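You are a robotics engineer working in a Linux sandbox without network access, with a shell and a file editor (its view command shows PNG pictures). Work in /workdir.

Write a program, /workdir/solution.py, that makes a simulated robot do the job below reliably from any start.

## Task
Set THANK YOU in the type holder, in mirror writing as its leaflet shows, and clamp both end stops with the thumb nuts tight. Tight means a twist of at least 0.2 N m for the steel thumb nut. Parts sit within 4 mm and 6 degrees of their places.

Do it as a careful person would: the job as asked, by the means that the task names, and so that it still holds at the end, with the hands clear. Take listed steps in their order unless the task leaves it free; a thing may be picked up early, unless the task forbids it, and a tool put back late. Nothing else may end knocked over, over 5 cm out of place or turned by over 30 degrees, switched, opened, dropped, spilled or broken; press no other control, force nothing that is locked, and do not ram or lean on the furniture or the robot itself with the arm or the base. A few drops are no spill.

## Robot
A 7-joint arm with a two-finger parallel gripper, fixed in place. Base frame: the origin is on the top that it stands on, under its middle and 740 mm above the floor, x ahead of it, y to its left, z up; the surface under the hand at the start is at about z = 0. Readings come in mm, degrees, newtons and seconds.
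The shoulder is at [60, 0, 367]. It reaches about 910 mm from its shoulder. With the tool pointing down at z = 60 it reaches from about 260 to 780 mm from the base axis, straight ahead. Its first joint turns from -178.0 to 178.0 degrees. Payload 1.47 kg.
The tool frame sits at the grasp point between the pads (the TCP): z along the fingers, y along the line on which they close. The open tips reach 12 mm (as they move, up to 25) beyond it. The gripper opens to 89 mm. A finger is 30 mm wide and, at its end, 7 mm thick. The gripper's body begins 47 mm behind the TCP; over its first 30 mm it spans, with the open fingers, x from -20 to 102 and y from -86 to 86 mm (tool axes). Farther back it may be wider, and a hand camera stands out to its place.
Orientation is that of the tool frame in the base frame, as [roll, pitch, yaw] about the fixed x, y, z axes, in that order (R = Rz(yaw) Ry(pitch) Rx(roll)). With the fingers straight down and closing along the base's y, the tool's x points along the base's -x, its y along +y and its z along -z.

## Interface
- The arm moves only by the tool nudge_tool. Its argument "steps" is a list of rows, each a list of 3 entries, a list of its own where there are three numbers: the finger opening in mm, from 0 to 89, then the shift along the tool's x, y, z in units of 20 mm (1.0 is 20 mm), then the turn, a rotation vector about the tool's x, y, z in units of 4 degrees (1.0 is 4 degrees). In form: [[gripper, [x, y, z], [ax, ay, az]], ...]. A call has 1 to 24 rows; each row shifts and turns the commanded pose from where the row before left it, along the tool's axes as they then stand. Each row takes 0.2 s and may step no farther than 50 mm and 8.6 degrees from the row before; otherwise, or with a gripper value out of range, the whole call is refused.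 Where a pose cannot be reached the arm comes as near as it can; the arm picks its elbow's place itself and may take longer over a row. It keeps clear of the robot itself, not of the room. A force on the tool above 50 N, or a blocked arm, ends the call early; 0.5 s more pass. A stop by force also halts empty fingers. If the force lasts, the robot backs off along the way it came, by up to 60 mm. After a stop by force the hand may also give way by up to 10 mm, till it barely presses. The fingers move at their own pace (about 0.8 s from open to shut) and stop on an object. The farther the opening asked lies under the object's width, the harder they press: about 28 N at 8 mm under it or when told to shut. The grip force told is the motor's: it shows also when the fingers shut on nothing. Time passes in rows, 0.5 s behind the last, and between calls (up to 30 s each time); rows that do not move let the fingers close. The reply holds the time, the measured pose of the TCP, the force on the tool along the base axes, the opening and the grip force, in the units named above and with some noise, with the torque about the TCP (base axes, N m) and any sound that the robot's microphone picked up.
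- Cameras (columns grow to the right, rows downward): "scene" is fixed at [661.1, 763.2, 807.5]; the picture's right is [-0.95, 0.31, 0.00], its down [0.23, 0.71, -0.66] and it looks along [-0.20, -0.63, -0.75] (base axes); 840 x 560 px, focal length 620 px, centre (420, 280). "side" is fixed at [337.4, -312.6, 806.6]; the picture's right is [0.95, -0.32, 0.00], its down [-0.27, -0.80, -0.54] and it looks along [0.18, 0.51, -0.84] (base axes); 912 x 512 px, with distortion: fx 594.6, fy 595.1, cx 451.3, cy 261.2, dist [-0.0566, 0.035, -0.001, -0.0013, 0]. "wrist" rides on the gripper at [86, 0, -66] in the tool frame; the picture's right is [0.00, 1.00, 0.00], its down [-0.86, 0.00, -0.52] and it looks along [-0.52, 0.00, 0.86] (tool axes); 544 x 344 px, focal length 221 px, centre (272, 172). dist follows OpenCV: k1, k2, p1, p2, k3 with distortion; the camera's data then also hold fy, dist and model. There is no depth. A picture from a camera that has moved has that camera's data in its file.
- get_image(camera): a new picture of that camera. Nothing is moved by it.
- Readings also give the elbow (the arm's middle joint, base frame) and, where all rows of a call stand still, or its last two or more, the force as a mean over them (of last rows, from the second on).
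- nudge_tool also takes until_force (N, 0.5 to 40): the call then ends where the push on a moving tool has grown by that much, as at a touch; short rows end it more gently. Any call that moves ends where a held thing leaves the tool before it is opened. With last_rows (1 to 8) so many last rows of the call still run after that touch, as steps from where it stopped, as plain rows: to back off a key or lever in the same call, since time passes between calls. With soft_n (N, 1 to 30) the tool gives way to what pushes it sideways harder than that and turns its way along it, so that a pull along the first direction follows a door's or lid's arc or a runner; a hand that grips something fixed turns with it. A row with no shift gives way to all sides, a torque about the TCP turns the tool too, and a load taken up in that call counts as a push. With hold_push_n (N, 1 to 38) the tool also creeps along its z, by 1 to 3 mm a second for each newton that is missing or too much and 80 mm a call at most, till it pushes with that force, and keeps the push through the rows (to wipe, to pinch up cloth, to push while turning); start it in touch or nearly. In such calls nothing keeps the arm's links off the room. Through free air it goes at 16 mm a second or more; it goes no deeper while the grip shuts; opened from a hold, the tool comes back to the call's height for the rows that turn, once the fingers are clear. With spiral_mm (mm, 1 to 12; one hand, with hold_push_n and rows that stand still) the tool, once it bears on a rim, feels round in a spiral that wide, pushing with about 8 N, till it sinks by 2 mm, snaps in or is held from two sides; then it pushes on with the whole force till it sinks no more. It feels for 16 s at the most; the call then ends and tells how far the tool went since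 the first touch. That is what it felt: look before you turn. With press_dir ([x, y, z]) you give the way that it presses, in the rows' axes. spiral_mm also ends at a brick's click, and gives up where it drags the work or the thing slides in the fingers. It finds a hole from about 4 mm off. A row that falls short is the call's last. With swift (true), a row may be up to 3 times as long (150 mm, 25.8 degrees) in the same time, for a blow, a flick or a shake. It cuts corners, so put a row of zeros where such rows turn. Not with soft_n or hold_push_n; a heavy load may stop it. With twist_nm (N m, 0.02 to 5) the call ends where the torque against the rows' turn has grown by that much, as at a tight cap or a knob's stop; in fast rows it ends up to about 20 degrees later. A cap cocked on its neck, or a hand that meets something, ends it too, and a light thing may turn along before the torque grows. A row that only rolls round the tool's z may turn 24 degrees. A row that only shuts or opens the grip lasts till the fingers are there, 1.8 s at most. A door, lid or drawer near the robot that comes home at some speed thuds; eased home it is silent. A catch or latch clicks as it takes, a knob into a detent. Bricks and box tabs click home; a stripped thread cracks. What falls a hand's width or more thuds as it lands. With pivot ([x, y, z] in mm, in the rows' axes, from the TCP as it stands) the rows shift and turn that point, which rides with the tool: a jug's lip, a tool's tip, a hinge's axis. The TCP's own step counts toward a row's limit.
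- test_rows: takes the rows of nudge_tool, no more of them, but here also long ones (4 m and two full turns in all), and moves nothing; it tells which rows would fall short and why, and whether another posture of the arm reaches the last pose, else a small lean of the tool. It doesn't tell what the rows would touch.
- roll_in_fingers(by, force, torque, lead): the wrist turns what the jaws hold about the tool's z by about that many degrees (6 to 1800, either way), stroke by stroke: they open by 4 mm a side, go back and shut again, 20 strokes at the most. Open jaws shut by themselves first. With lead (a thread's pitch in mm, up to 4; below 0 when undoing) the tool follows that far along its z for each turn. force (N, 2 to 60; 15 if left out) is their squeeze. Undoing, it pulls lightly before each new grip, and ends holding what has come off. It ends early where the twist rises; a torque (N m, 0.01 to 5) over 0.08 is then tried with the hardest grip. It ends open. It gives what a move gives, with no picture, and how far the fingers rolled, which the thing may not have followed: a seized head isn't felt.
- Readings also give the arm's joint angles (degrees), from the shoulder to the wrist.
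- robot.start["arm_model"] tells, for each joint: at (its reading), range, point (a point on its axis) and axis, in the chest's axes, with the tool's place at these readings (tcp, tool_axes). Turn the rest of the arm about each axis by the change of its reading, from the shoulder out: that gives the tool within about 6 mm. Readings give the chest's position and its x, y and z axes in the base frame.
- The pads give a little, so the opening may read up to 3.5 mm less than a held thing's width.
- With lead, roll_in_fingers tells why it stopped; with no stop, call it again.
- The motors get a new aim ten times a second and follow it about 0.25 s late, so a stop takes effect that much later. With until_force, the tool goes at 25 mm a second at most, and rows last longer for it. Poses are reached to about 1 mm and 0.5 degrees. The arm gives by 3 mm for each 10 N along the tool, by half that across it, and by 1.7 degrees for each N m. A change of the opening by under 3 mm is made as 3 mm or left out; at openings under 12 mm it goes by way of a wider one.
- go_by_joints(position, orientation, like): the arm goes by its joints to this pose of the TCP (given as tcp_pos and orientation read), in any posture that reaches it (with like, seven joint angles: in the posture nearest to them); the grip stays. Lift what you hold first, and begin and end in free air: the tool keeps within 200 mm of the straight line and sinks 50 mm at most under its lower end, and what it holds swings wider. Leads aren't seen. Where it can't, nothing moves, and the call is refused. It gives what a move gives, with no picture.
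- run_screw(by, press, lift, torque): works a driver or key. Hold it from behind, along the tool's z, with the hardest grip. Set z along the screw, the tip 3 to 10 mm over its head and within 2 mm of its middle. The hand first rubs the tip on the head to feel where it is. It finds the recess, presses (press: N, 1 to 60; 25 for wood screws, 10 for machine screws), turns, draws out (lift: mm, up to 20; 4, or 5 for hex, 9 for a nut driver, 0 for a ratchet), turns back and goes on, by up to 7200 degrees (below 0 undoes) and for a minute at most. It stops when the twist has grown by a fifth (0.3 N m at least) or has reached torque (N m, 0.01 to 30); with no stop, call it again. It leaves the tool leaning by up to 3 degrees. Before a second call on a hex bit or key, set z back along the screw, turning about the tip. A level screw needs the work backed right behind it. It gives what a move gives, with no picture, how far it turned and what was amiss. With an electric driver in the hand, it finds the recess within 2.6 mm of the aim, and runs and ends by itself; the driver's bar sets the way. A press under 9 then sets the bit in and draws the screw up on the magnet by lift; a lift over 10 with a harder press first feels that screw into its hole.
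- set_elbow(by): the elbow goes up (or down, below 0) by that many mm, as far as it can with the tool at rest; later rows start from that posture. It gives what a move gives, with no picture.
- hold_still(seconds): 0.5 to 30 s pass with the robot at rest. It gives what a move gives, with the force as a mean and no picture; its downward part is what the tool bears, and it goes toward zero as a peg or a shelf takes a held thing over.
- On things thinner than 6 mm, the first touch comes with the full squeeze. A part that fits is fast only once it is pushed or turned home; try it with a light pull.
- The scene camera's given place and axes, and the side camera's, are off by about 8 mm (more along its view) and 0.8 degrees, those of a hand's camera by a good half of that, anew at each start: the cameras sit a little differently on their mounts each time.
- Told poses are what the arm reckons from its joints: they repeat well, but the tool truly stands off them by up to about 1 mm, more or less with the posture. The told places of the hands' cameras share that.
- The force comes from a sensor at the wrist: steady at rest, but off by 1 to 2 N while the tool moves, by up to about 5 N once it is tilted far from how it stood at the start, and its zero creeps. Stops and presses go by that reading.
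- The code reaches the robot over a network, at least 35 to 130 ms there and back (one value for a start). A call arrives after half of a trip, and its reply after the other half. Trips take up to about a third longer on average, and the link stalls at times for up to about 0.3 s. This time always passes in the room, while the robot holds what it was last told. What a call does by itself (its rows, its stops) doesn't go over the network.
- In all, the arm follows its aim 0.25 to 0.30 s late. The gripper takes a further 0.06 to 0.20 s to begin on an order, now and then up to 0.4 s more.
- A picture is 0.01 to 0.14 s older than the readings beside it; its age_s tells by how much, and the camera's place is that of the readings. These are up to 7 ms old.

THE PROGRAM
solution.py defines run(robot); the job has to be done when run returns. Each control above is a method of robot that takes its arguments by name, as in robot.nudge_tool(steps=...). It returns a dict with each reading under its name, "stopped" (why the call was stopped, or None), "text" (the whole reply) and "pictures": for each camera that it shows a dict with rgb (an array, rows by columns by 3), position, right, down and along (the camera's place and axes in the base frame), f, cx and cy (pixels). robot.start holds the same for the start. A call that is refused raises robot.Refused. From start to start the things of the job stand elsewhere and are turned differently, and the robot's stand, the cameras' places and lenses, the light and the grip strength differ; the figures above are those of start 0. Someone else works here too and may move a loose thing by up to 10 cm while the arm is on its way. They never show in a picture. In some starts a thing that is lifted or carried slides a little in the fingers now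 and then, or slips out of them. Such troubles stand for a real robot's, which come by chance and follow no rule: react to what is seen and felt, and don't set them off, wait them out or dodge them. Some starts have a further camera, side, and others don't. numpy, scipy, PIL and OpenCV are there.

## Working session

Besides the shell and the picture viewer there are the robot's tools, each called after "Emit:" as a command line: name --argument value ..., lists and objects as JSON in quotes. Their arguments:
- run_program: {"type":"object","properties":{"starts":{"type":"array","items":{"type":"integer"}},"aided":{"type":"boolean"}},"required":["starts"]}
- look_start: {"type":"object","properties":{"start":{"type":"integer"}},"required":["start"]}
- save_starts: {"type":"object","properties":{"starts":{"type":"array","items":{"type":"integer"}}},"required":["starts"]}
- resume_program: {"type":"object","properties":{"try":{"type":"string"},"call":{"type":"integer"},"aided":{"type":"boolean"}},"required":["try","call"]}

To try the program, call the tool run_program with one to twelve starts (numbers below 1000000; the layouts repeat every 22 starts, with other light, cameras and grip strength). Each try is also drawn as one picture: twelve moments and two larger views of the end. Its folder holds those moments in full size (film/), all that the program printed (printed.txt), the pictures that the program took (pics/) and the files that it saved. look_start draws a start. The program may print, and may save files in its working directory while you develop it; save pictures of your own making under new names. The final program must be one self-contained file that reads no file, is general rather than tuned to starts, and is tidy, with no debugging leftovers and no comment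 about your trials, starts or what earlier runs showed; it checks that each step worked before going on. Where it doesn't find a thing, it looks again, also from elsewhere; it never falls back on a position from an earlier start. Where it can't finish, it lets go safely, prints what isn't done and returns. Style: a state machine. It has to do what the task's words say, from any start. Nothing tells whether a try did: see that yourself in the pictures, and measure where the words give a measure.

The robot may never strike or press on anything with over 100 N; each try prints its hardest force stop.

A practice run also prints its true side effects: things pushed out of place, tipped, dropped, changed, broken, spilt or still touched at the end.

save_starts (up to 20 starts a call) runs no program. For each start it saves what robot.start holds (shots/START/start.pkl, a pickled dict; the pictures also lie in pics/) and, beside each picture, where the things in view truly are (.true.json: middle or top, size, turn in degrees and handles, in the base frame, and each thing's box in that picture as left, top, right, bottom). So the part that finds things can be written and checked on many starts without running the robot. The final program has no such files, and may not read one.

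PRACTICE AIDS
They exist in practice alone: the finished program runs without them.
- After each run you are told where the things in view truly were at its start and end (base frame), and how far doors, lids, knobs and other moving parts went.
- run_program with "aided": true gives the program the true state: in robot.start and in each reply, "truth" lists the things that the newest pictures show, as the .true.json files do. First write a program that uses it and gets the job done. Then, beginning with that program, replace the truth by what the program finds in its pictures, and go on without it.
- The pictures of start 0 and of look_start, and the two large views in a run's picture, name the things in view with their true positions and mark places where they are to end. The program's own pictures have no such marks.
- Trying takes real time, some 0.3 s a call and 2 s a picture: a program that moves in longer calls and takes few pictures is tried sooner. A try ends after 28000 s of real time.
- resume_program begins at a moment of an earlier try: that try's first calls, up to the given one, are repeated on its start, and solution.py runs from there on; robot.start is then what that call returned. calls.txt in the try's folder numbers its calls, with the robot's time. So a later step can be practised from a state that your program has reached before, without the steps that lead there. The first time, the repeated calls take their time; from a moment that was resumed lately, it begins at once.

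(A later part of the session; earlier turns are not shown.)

View /workdir/dev/m0.png

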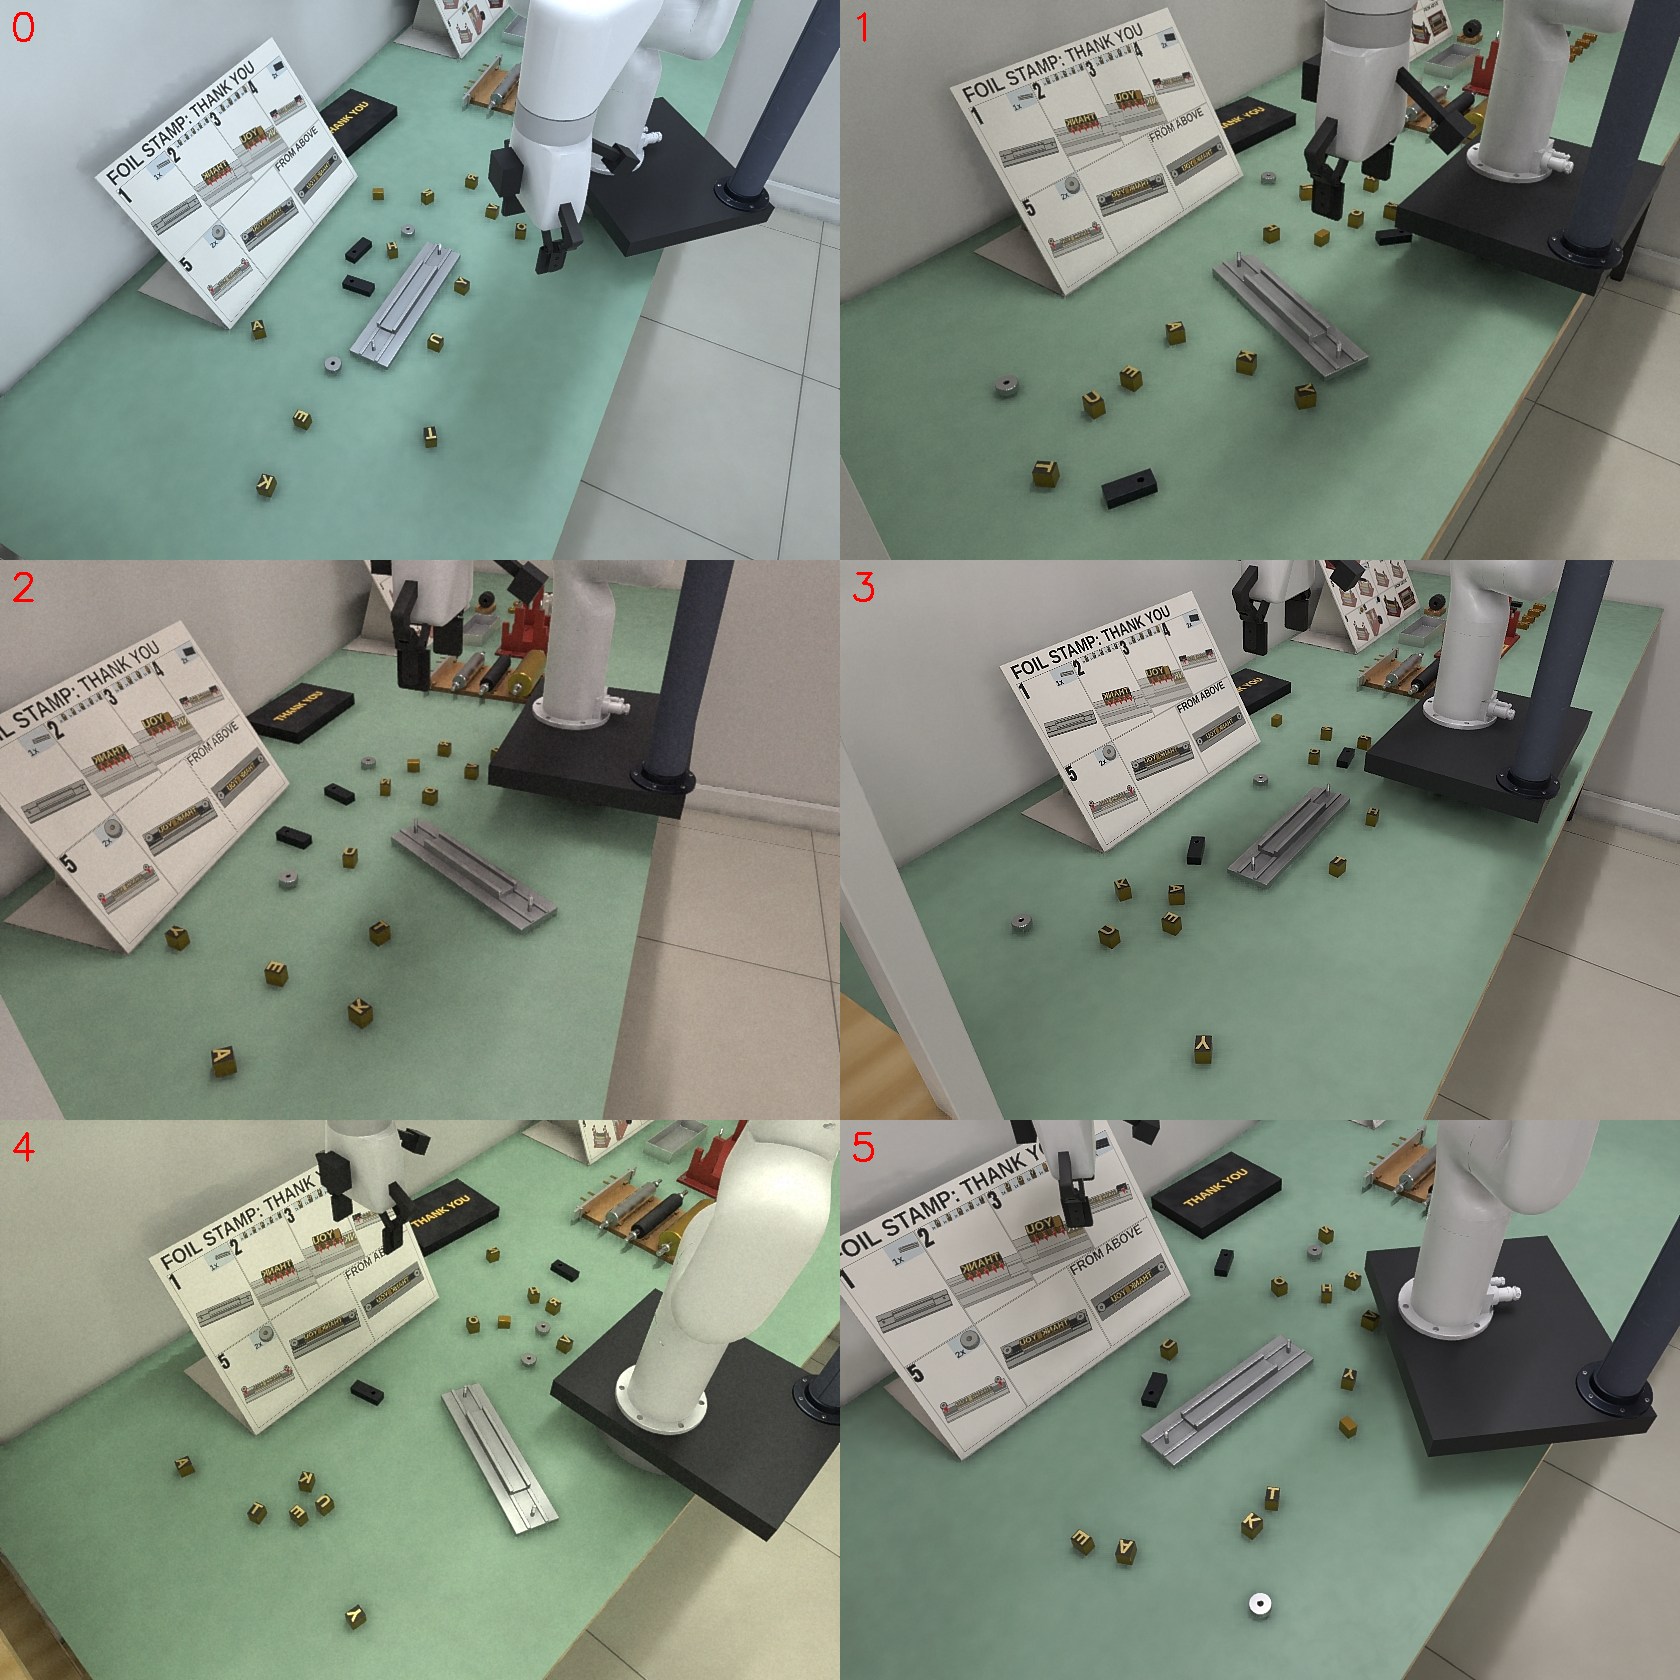

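View /workdir/dev/m1.png

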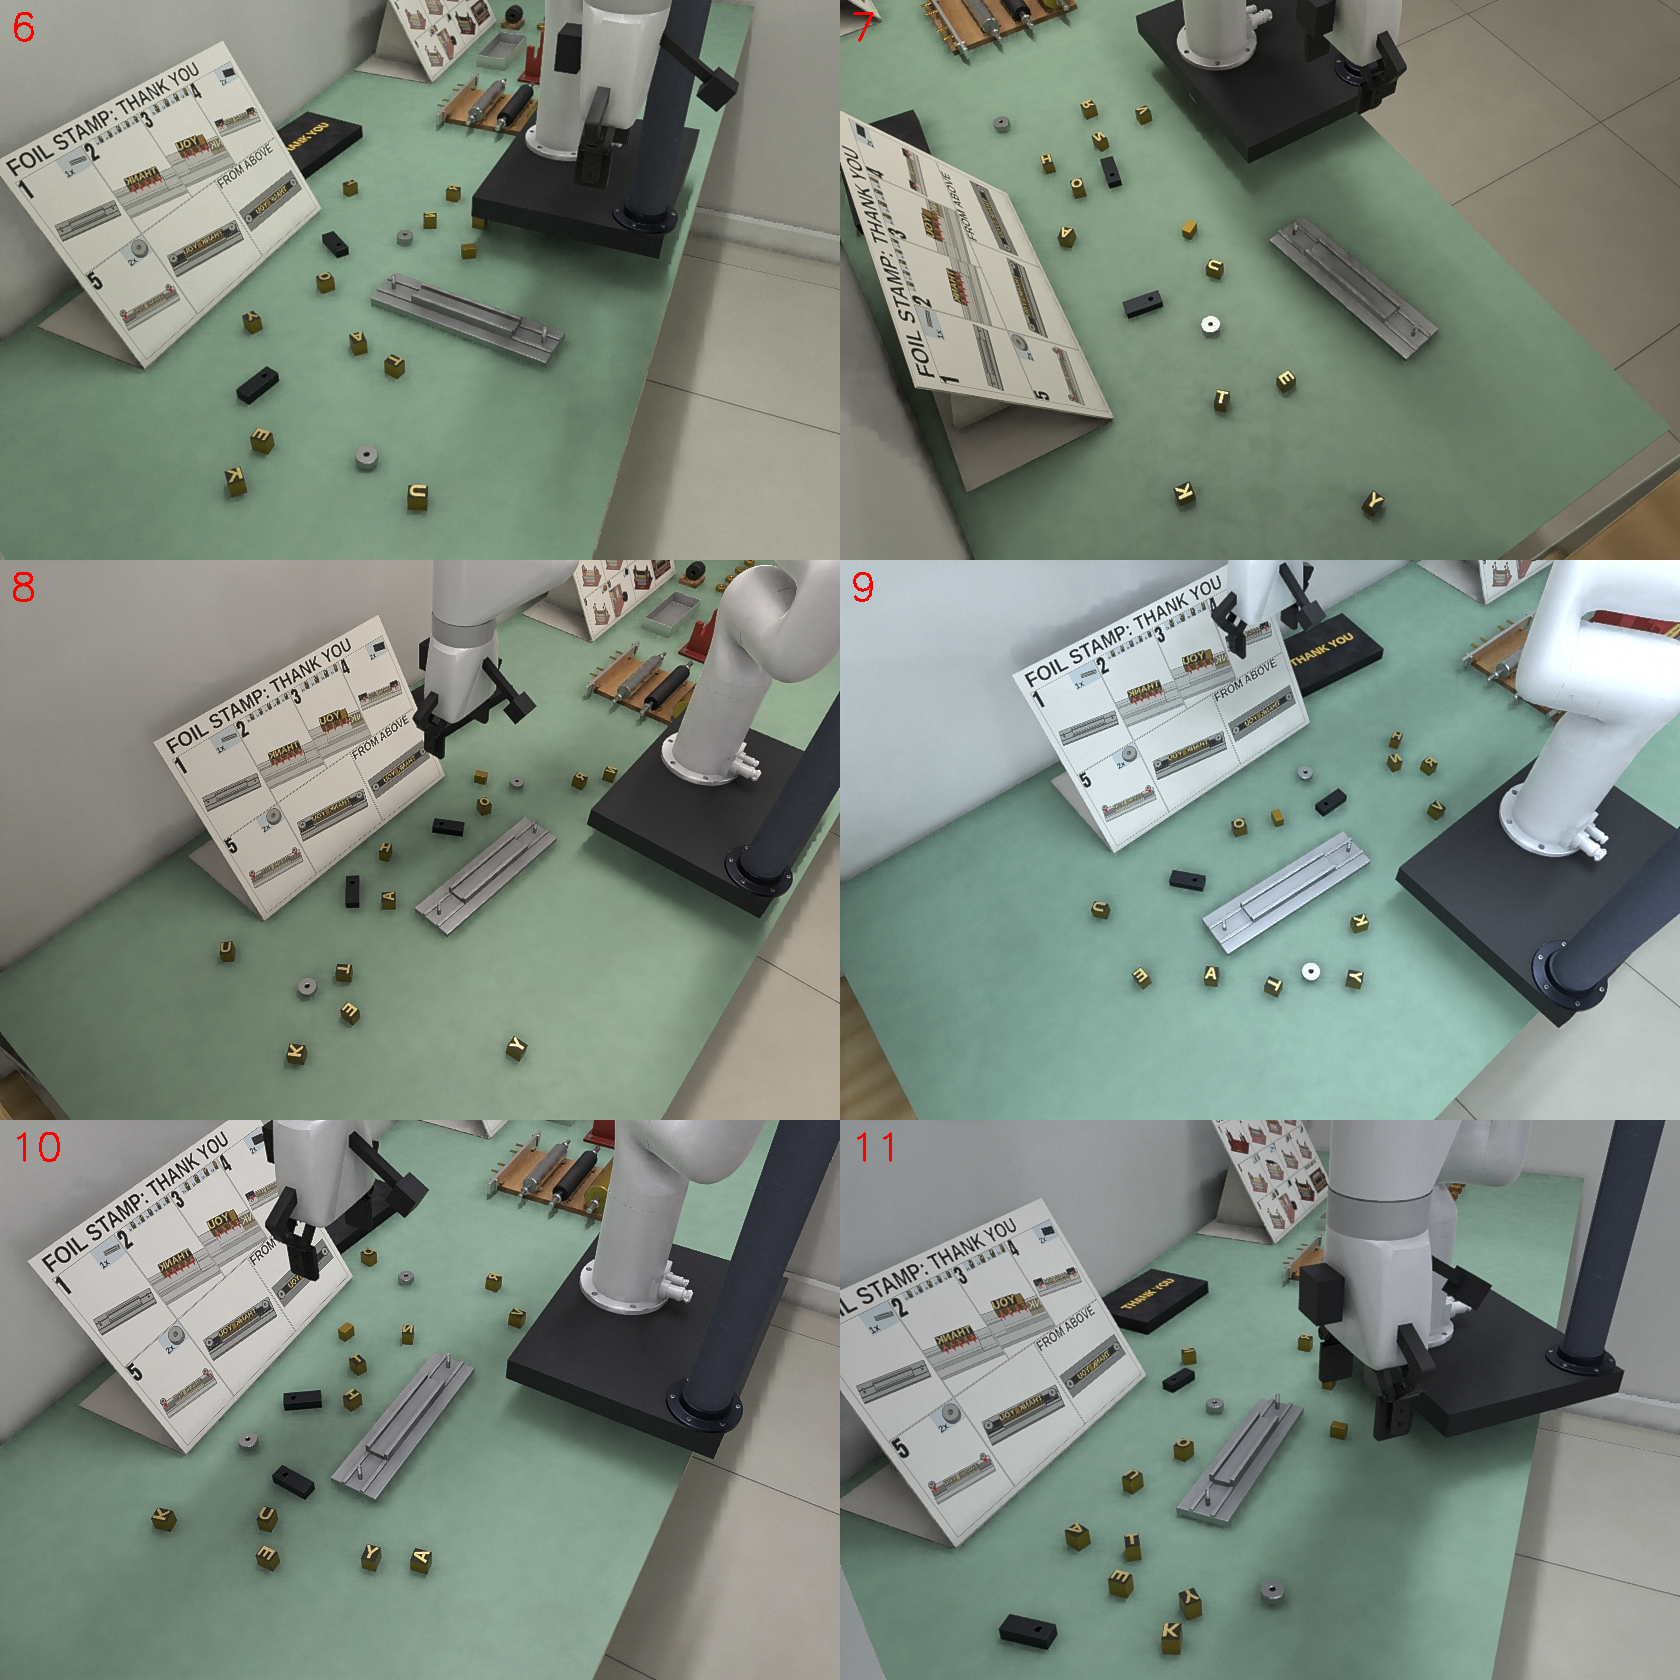

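View /workdir/dev/m2.png

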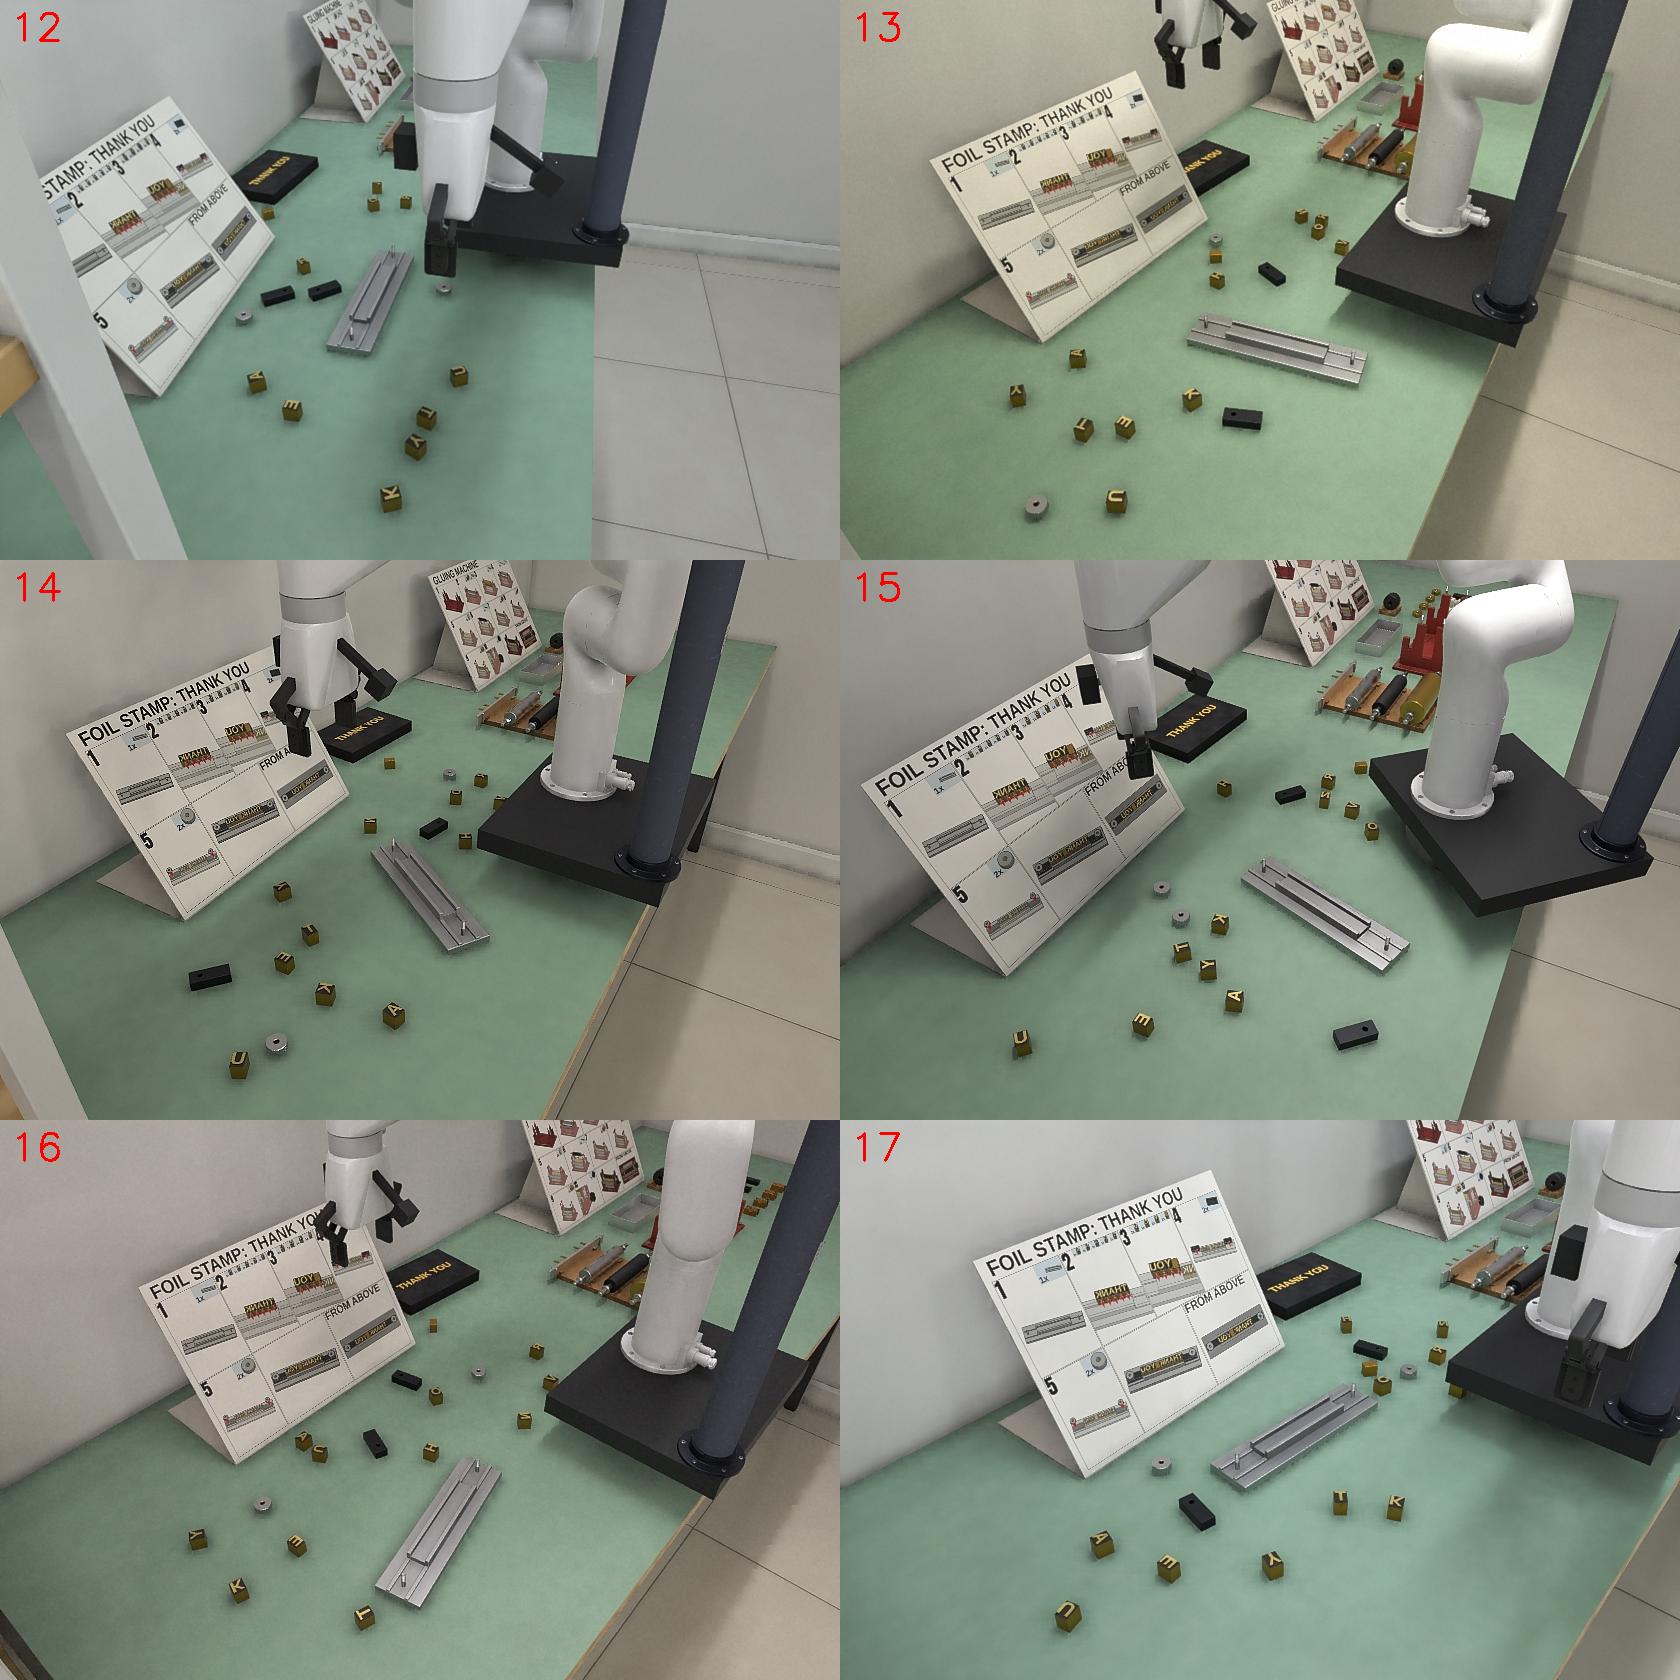

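View /workdir/dev/m3.png

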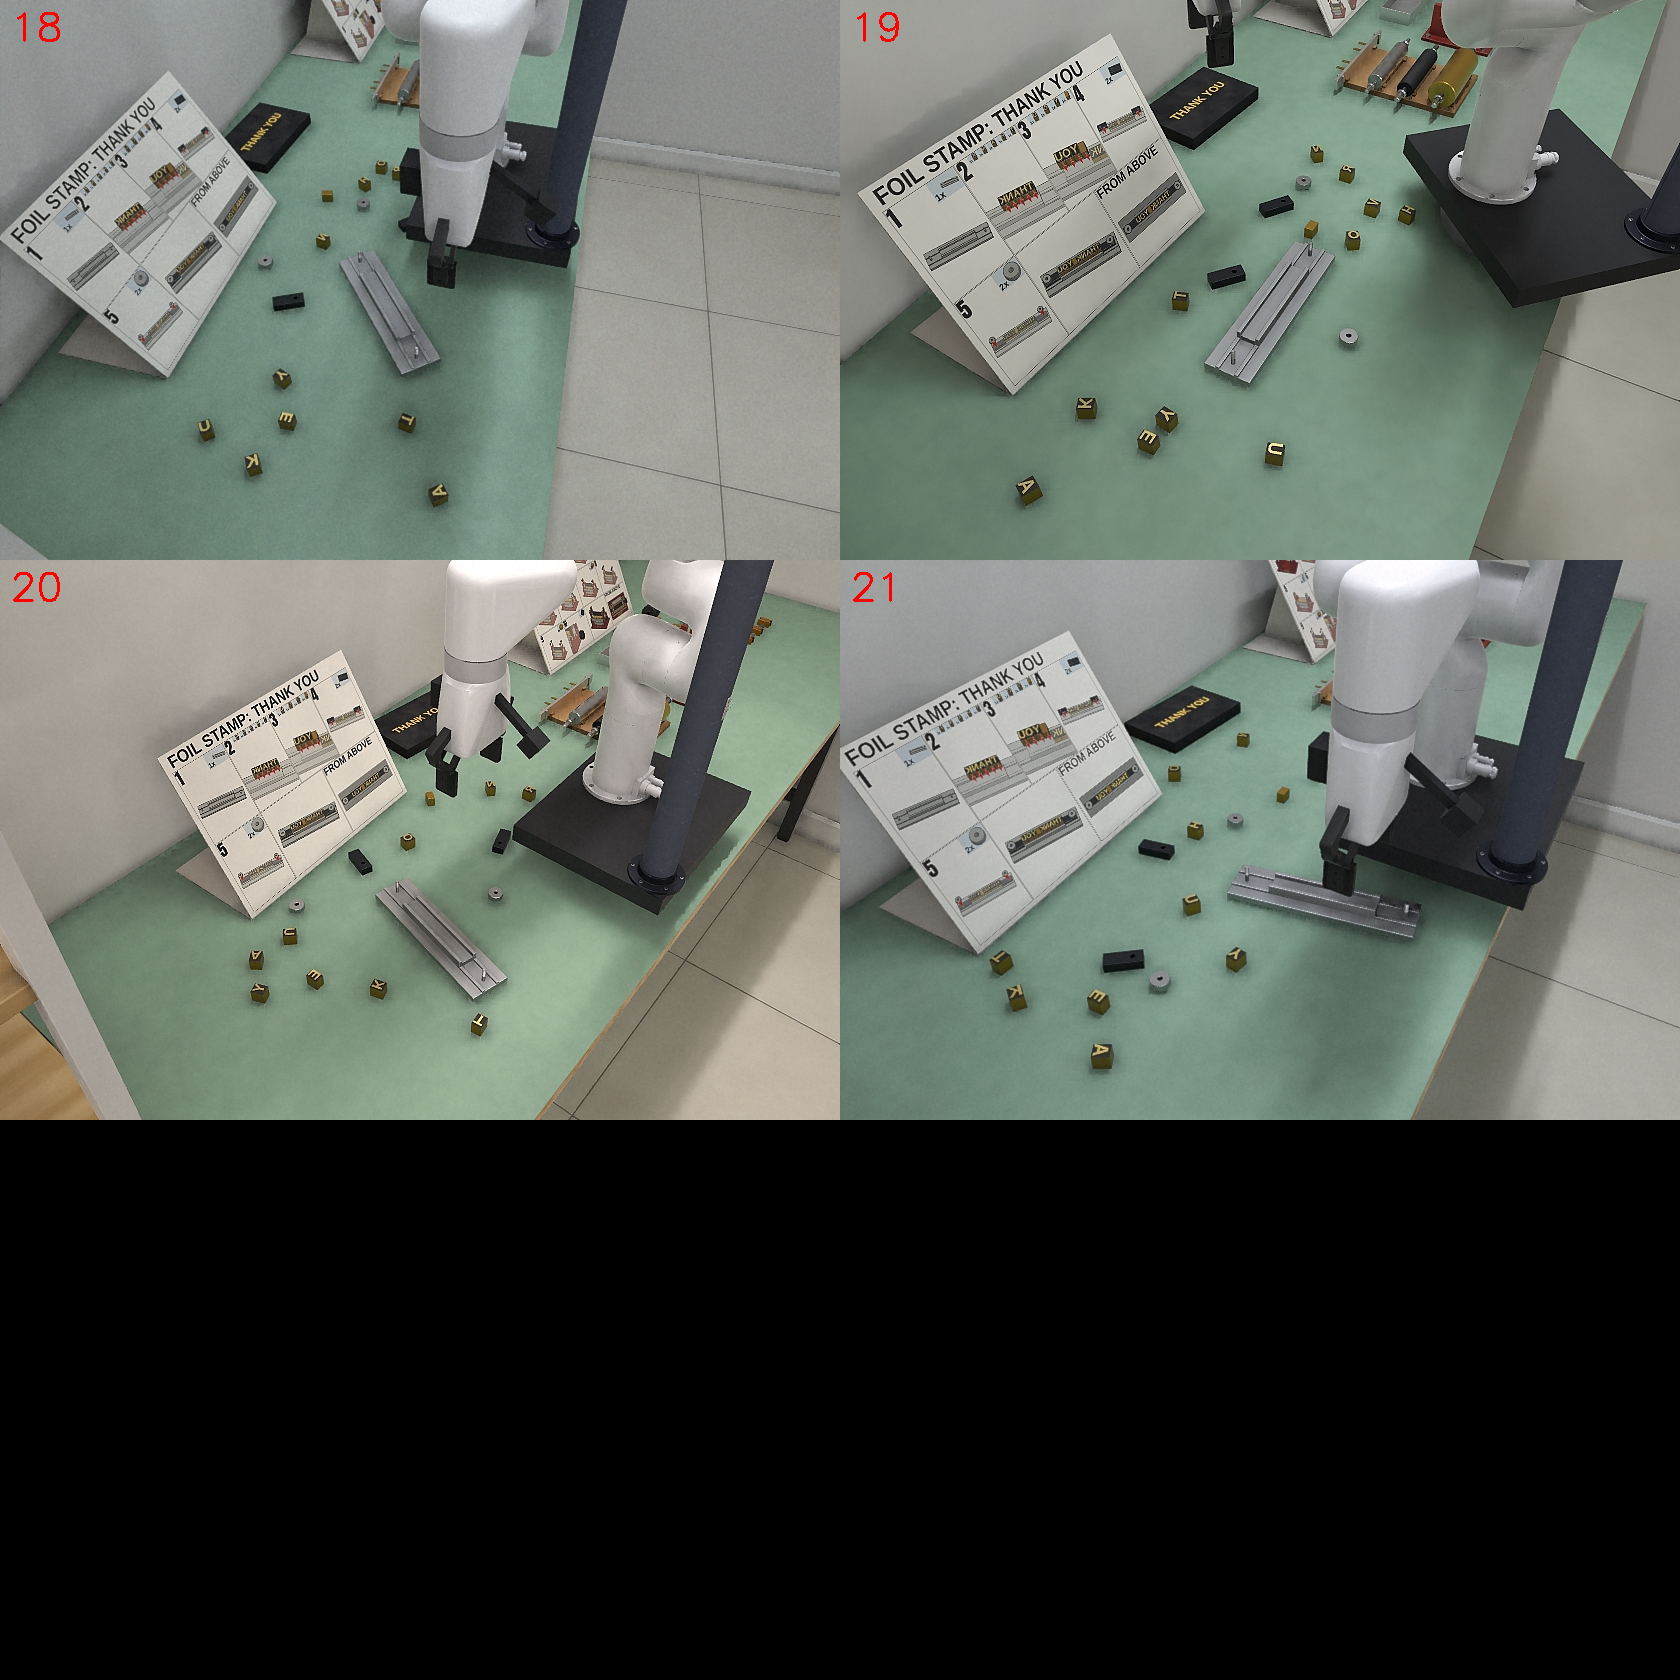

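Emit:
look_start --start 9

```text
clock: 0.0
tcp_pos: [493.2, 158.5, 244.1]
orientation: [-180.0, 0.2, -179.8]
wrist_force: [0.0, 0.0, 0.0]
ft_torque: [0.0, 0.0, 0.0]
gripper_width: 89.0
grasp_force: 0.0
joint angles: [-57.7, 27.6, 83.5, 124.6, -33.5, 56.7, -135.4]
elbow: [178.8, -91.0, 624.0]
chest position: [0.2, 0.0, 366.8]
chest axes: [[1.0, -0.0002, 0.0], [0.0002, 1.0, 0.0], [0.0, 0.0, 1.0]]
pictures: runs/003_start9/pics/000_scene.png, runs/003_start9/pics/000_wrist.png, runs/003_start9/pics/000_side.png
```

```bash
cd /workdir; python3 -c "
import json,pickle,os,numpy as np
np.set_printoptions(precision=3,suppress=True)
for s in range(22):
    d=pickle.load(open(f'shots/{s}/start.pkl','rb'))
    p=d['pictures']
    w=p['wrist']
    print(s,d['chest position'],np.array(d['chest axes'][0]),'scene',p['scene']['position'],p['scene']['f'],'side',p['side']['position'],p['side']['f'],'wr',w['position']-d['tcp_pos'],w['along'],w['f'],w['rgb'].shape, 'dist' in w, 'dist' in p['scene'])
"
```

```text
0 [-0.1, -0.0, 367.1] [1. 0. 0.] scene [661.1 763.2 807.5] 619.6 side [ 337.4 -312.6  806.6] 594.6 wr [-86.2   0.   66.5] [ 0.518  0.001 -0.855] 221.1 (344, 544, 3) False False
1 [-0.0, 0.0, 367.0] [ 1. -0.  0.] scene [-234.2 1069.8  631.3] 746.3 side [ 370.2 -317.5  630.9] 530.6 wr [-86.3   0.2  66.7] [ 0.518 -0.001 -0.855] 221.1 (344, 544, 3) False False
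2 [-0.1, -0.2, 367.1] [ 1. -0.  0.] scene [ -87.6 1078.3  595.5] 695.9 side [ 508.8 -525.9  894.8] 651.0 wr [-86.1   0.1  66.7] [ 0.518  0.001 -0.856] 221.1 (344, 544, 3) False False
3 [-0.2, 0.1, 367.1] [ 1. -0.  0.] scene [-215.5 1083.9  618.5] 664.4 side [ 482.  -135.4  854.8] 474.6 wr [-86.2   0.2  66.9] [ 0.517  0.    -0.856] 221.1 (344, 544, 3) False False
4 [-0.0, 0.1, 367.1] [ 1. -0.  0.] scene [734.1 173.5 868.8] 678.2 side [-328.9  -73.5  938.9] 619.4 wr [-86.1   0.   66.7] [ 0.518  0.    -0.856] 221.1 (344, 544, 3) False False
5 [0.1, -0.1, 367.1] [1. 0. 0.] scene [402.  690.4 780.3] 731.6 side [-116.8 -449.6  780.6] 507.8 wr [-86.4   0.1  66.7] [ 0.518 -0.001 -0.855] 221.1 (344, 544, 3) False False
6 [0.1, 0.1, 367.0] [ 1. -0.  0.] scene [-182.2 1114.2  696.1] 769.3 side [ 489.3 -523.8  895.2] 651.0 wr [-86.3  -0.2  66.8] [ 0.517  0.    -0.856] 221.1 (344, 544, 3) False False
7 [-0.1, -0.2, 367.1] [ 1. -0.  0.] scene [511.4 835.8 894.8] 741.0 side [-255.3  888.2  806.3] 639.0 wr [-86.5   0.   67. ] [ 0.518  0.001 -0.855] 221.1 (344, 544, 3) False False
8 [0.1, 0.0, 367.1] [ 1. -0.  0.] scene [-106.8  902.7  802.9] 651.6 side [ 514.  -120.4  802.6] 549.0 wr [-86.5   0.   66.4] [ 0.519 -0.    -0.855] 221.1 (344, 544, 3) False False
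9 [0.2, 0.0, 366.8] [ 1. -0.  0.] scene [-80.  644.4 834.5] 641.8 side [539.  845.  660.8] 555.8 wr [-86.6  -0.4  66.6] [ 0.52   0.001 -0.854] 221.1 (344, 544, 3) False False
10 [-0.1, -0.1, 367.0] [ 1. -0.  0.] scene [-122.7  884.5  798.3] 769.3 side [ 235.8 -348.3  798.1] 626.5 wr [-86.4  -0.1  66.7] [ 0.517 -0.001 -0.856] 221.1 (344, 544, 3) False False
11 [0.0, 0.2, 367.0] [1. 0. 0.] scene [646.8 847.1 615.5] 769.3 side [ 133.9 -342.1  838.4] 561.3 wr [-86.1  -0.3  66.8] [ 0.519 -0.    -0.855] 221.1 (344, 544, 3) False False
12 [-0.0, 0.0, 367.0] [ 1. -0.  0.] scene [ -16.3 1056.4  606.3] 615.7 side [ 330.6 -281.7  842.8] 491.5 wr [-86.    0.4  66.8] [ 0.517 -0.001 -0.856] 221.1 (344, 544, 3) False False
13 [-0.1, -0.1, 367.0] [ 1. -0.  0.] scene [-155.6  959.3  680.2] 654.1 side [ 337.3 -639.6  880.6] 651.0 wr [-86.2   0.1  66.6] [ 0.518 -0.    -0.856] 221.1 (344, 544, 3) False False
14 [0.2, 0.1, 367.0] [ 1. -0.  0.] scene [-217.5 1011.5  668.4] 680.7 side [ 239.8 -500.   668. ] 536.7 wr [-86.1  -0.2  66.6] [ 0.518  0.002 -0.856] 221.1 (344, 544, 3) False False
15 [-0.1, -0.0, 366.9] [1. 0. 0.] scene [605.8 718.3 732.9] 681.8 side [ 274.3  100.3 1076.4] 534.1 wr [-86.4   0.   66.9] [ 0.52  -0.001 -0.854] 221.1 (344, 544, 3) False False
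16 [-0.0, -0.1, 366.9] [ 1. -0.  0.] scene [-235.7  929.6  785.9] 683.7 side [ 384.6 -275.8  753.6] 533.2 wr [-86.3  -0.2  66.7] [ 0.517  0.001 -0.856] 221.1 (344, 544, 3) False False
17 [-0.1, 0.0, 367.0] [ 1. -0.  0.] scene [-230.3 1023.4  651.5] 753.9 side [-120.3  509.  1009.3] 651.0 wr [-86.1   0.2  66.8] [ 0.518  0.001 -0.856] 221.1 (344, 544, 3) False False
18 [0.1, -0.2, 367.1] [ 1. -0.  0.] scene [-75.5 952.1 801.9] 617.7 side [ 296.7 -590.1 1040.5] 651.0 wr [-86.4   0.   66.7] [ 0.517  0.002 -0.856] 221.1 (344, 544, 3) False False
19 [0.0, 0.1, 367.0] [1. 0. 0.] scene [645.6 737.2 791.1] 751.2 side [ -65.4 -278.4  828.3] 486.5 wr [-86.5  -0.1  66.6] [ 0.52   0.006 -0.854] 221.1 (344, 544, 3) False False
20 [-0.2, -0.1, 367.0] [1. 0. 0.] scene [-369.4 1083.4  962.4] 769.3 side [237.9 888.9 817. ] 516.2 wr [-86.4   0.   66.8] [ 0.517 -0.002 -0.856] 221.1 (344, 544, 3) False False
21 [-0.0, -0.2, 367.0] [1. 0. 0.] scene [-184.4  945.7  692. ] 724.2 side [ 553.2 -377.   691.4] 475.4 wr [-86.2  -0.1  66.6] [ 0.518  0.001 -0.855] 221.1 (344, 544, 3) False False
```

View /workdir/runs/003_start9/pics/000_wrist.png

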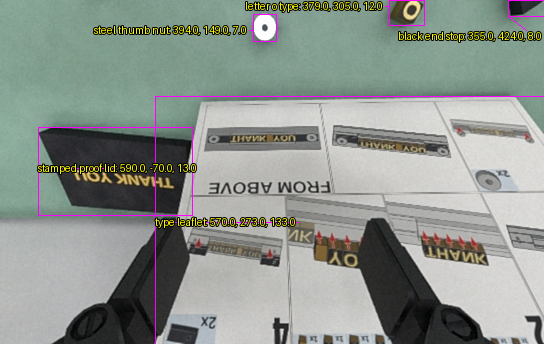

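```bash
cd /workdir; python3 -c "
import cv2,numpy as np
im=cv2.imread('shots/19/pics/000_scene.png')
cv2.imwrite('dev/a.png',cv2.resize(im[30:400,10:510],None,fx=3,fy=3,interpolation=cv2.INTER_CUBIC))
"
```

```text
(no output)
```

View /workdir/dev/a.png

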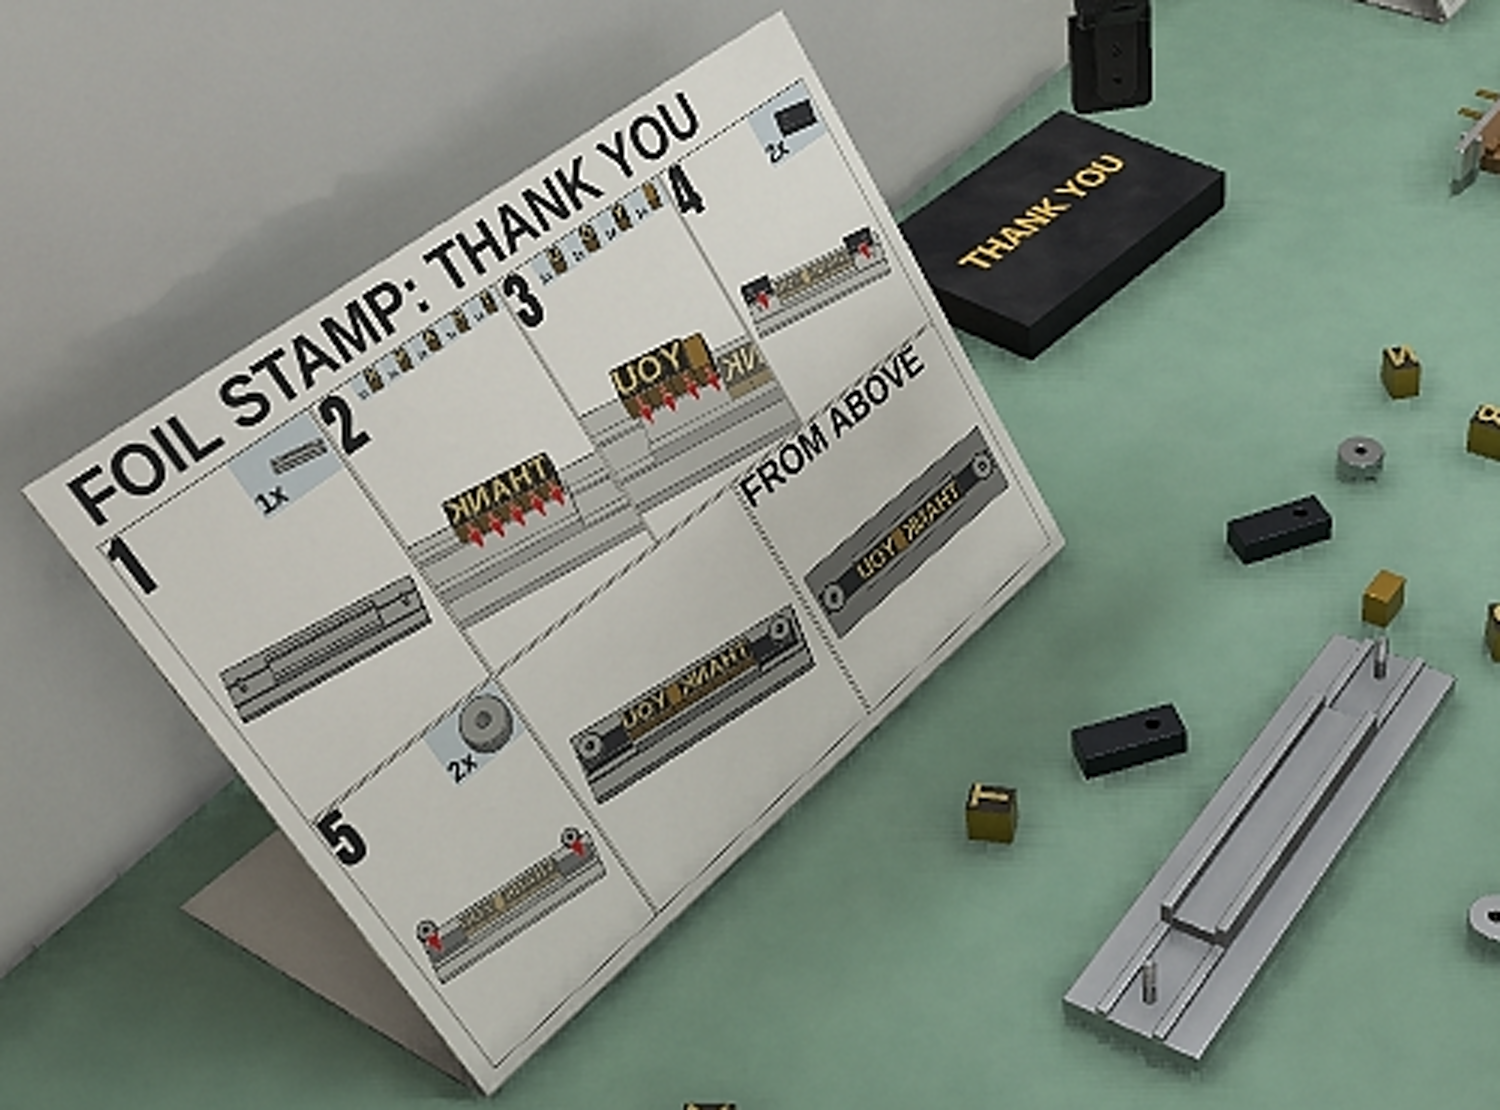

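```bash
cd /workdir; cat > dev/base.py <<'EOF'
import numpy as np, cv2, pickle, time
from scipy.spatial.transform import Rotation as Rot
np.set_printoptions(precision=2,suppress=True,linewidth=200)
def Rof(o): return Rot.from_euler('xyz',o,degrees=True).as_matrix()
def Rz(a):
    a=np.radians(a);c,s=np.cos(a),np.sin(a);return np.array([[c,-s,0],[s,c,0],[0,0,1.]])
def Ry(a):
    a=np.radians(a);c,s=np.cos(a),np.sin(a);return np.array([[c,0,s],[0,1,0],[-s,0,c]])
def down(yaw,tilt=0):
    # yaw: heading of -tool x
    return Rz(yaw)@np.diag([-1.,1,-1])@Ry(tilt)
class A:
    def __init__(s,robot):
        s.r=robot; s.last=robot.start; s.grip=89; s.log=[]
    @property
    def p(s): return np.array(s.last['tcp_pos'])
    @property
    def R(s): return Rof(s.last['orientation'])
    def rows(s,p,R,step=40,ang=8,p0=None,R0=None):
        p0=s.p if p0 is None else p0; R0=s.R if R0 is None else R0
        rv=Rot.from_matrix(R0.T@R).as_rotvec()
        n=int(max(1,np.ceil(np.linalg.norm(p-p0)/step),np.ceil(np.degrees(np.linalg.norm(rv))/ang)))
        out=[];Rc=R0
        for i in range(n):
            out.append([s.grip,(Rc.T@(p-p0)/n/20).tolist(),(np.degrees(rv)/n/4).tolist()])
            Rc=Rc@Rot.from_rotvec(rv/n).as_matrix()
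        return out
    def do(s,rows,**k):
        while rows:
            s.last=s.r.nudge_tool(steps=rows[:24],**k); rows=rows[24:]
            if s.last['stopped']: print('STOP',s.last['stopped']); break
        return s.last
    def go(s,p,R,step=40,v=True,**k):
        p=np.array(p,float)
        s.do(s.rows(p,R,step),**k)
        if v: print('go',p,'err',s.p-p,np.degrees(Rot.from_matrix(s.R@R.T).as_rotvec()),'t',s.last['clock'],'F',s.last['wrist_force'],'J',s.last['joint angles'],'w',s.last['gripper_width'])
    def snap(s,tag,cam='wrist'):
        r=s.r.get_image(camera=cam)
        s.last=r if 'tcp_pos' in r else s.last
        d={k:v for k,v in r.items() if k!='pictures'}; d['pic']=dict(r['pictures'][cam]); d['tag']=tag
        s.log.append(d); return d
    def save(s): pickle.dump(s.log,open('log.pkl','wb'))
EOF
cat dev/base.py > solution.py; cat >> solution.py <<'EOF'
def run(robot):
    a=A(robot)
    T={}
    for t in robot.start['truth']: T.setdefault(t['name'],[]).append(t)
    h=T['type holder'][0]; c=np.array(h['centre']); c[2]=0
    t0=time.time()
    a.go([390,329,250],down(0)); print(time.time()-t0, a.last.keys(), list(a.last['pictures'])); print(a.last['text'])
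    t0=time.time(); d=a.snap('first'); print(time.time()-t0, d.keys(), d['text'])
    u=Rz(45)[:,0]; v=Rz(45)[:,1]
    for k,(al,ac,z,yaw) in enumerate([(0,0,150,45),(0,0,150,-45),(0,0,80,-45),(-90,0,60,-45),(90,0,60,-45),(-112,-20,60,-45),(-70,0,60,45),(-112,0,60,45),(112,0,60,45),(140,0,60,45),(90,0,60,135),(0,0,100,135),(-90,0,60,135)]):
        a.go(c+al*u+ac*v+[0,0,z],down(yaw)); a.snap(f'h{k}')
    a.go(c+[0,0,100],down(45))
    for n in ['letter u type','letter y type','letter h type','black end stop','steel thumb nut','brass space']:
        t=T[n][0]; p=np.array(t['centre']); p[2]=60
        a.go(p,down(0)); a.snap(n)
        a.go(p+[50,0,-10],down(0)); a.snap(n)
    a.go([450,0,150],down(0))
    for g in (60,40,30,20,10,0):
        a.grip=g; a.do([[g,[0,0,0],[0,0,0]]]); print(a.last['text']); a.snap(f'g{g}')
    a.save()
EOF
```

```text
(no output)
```

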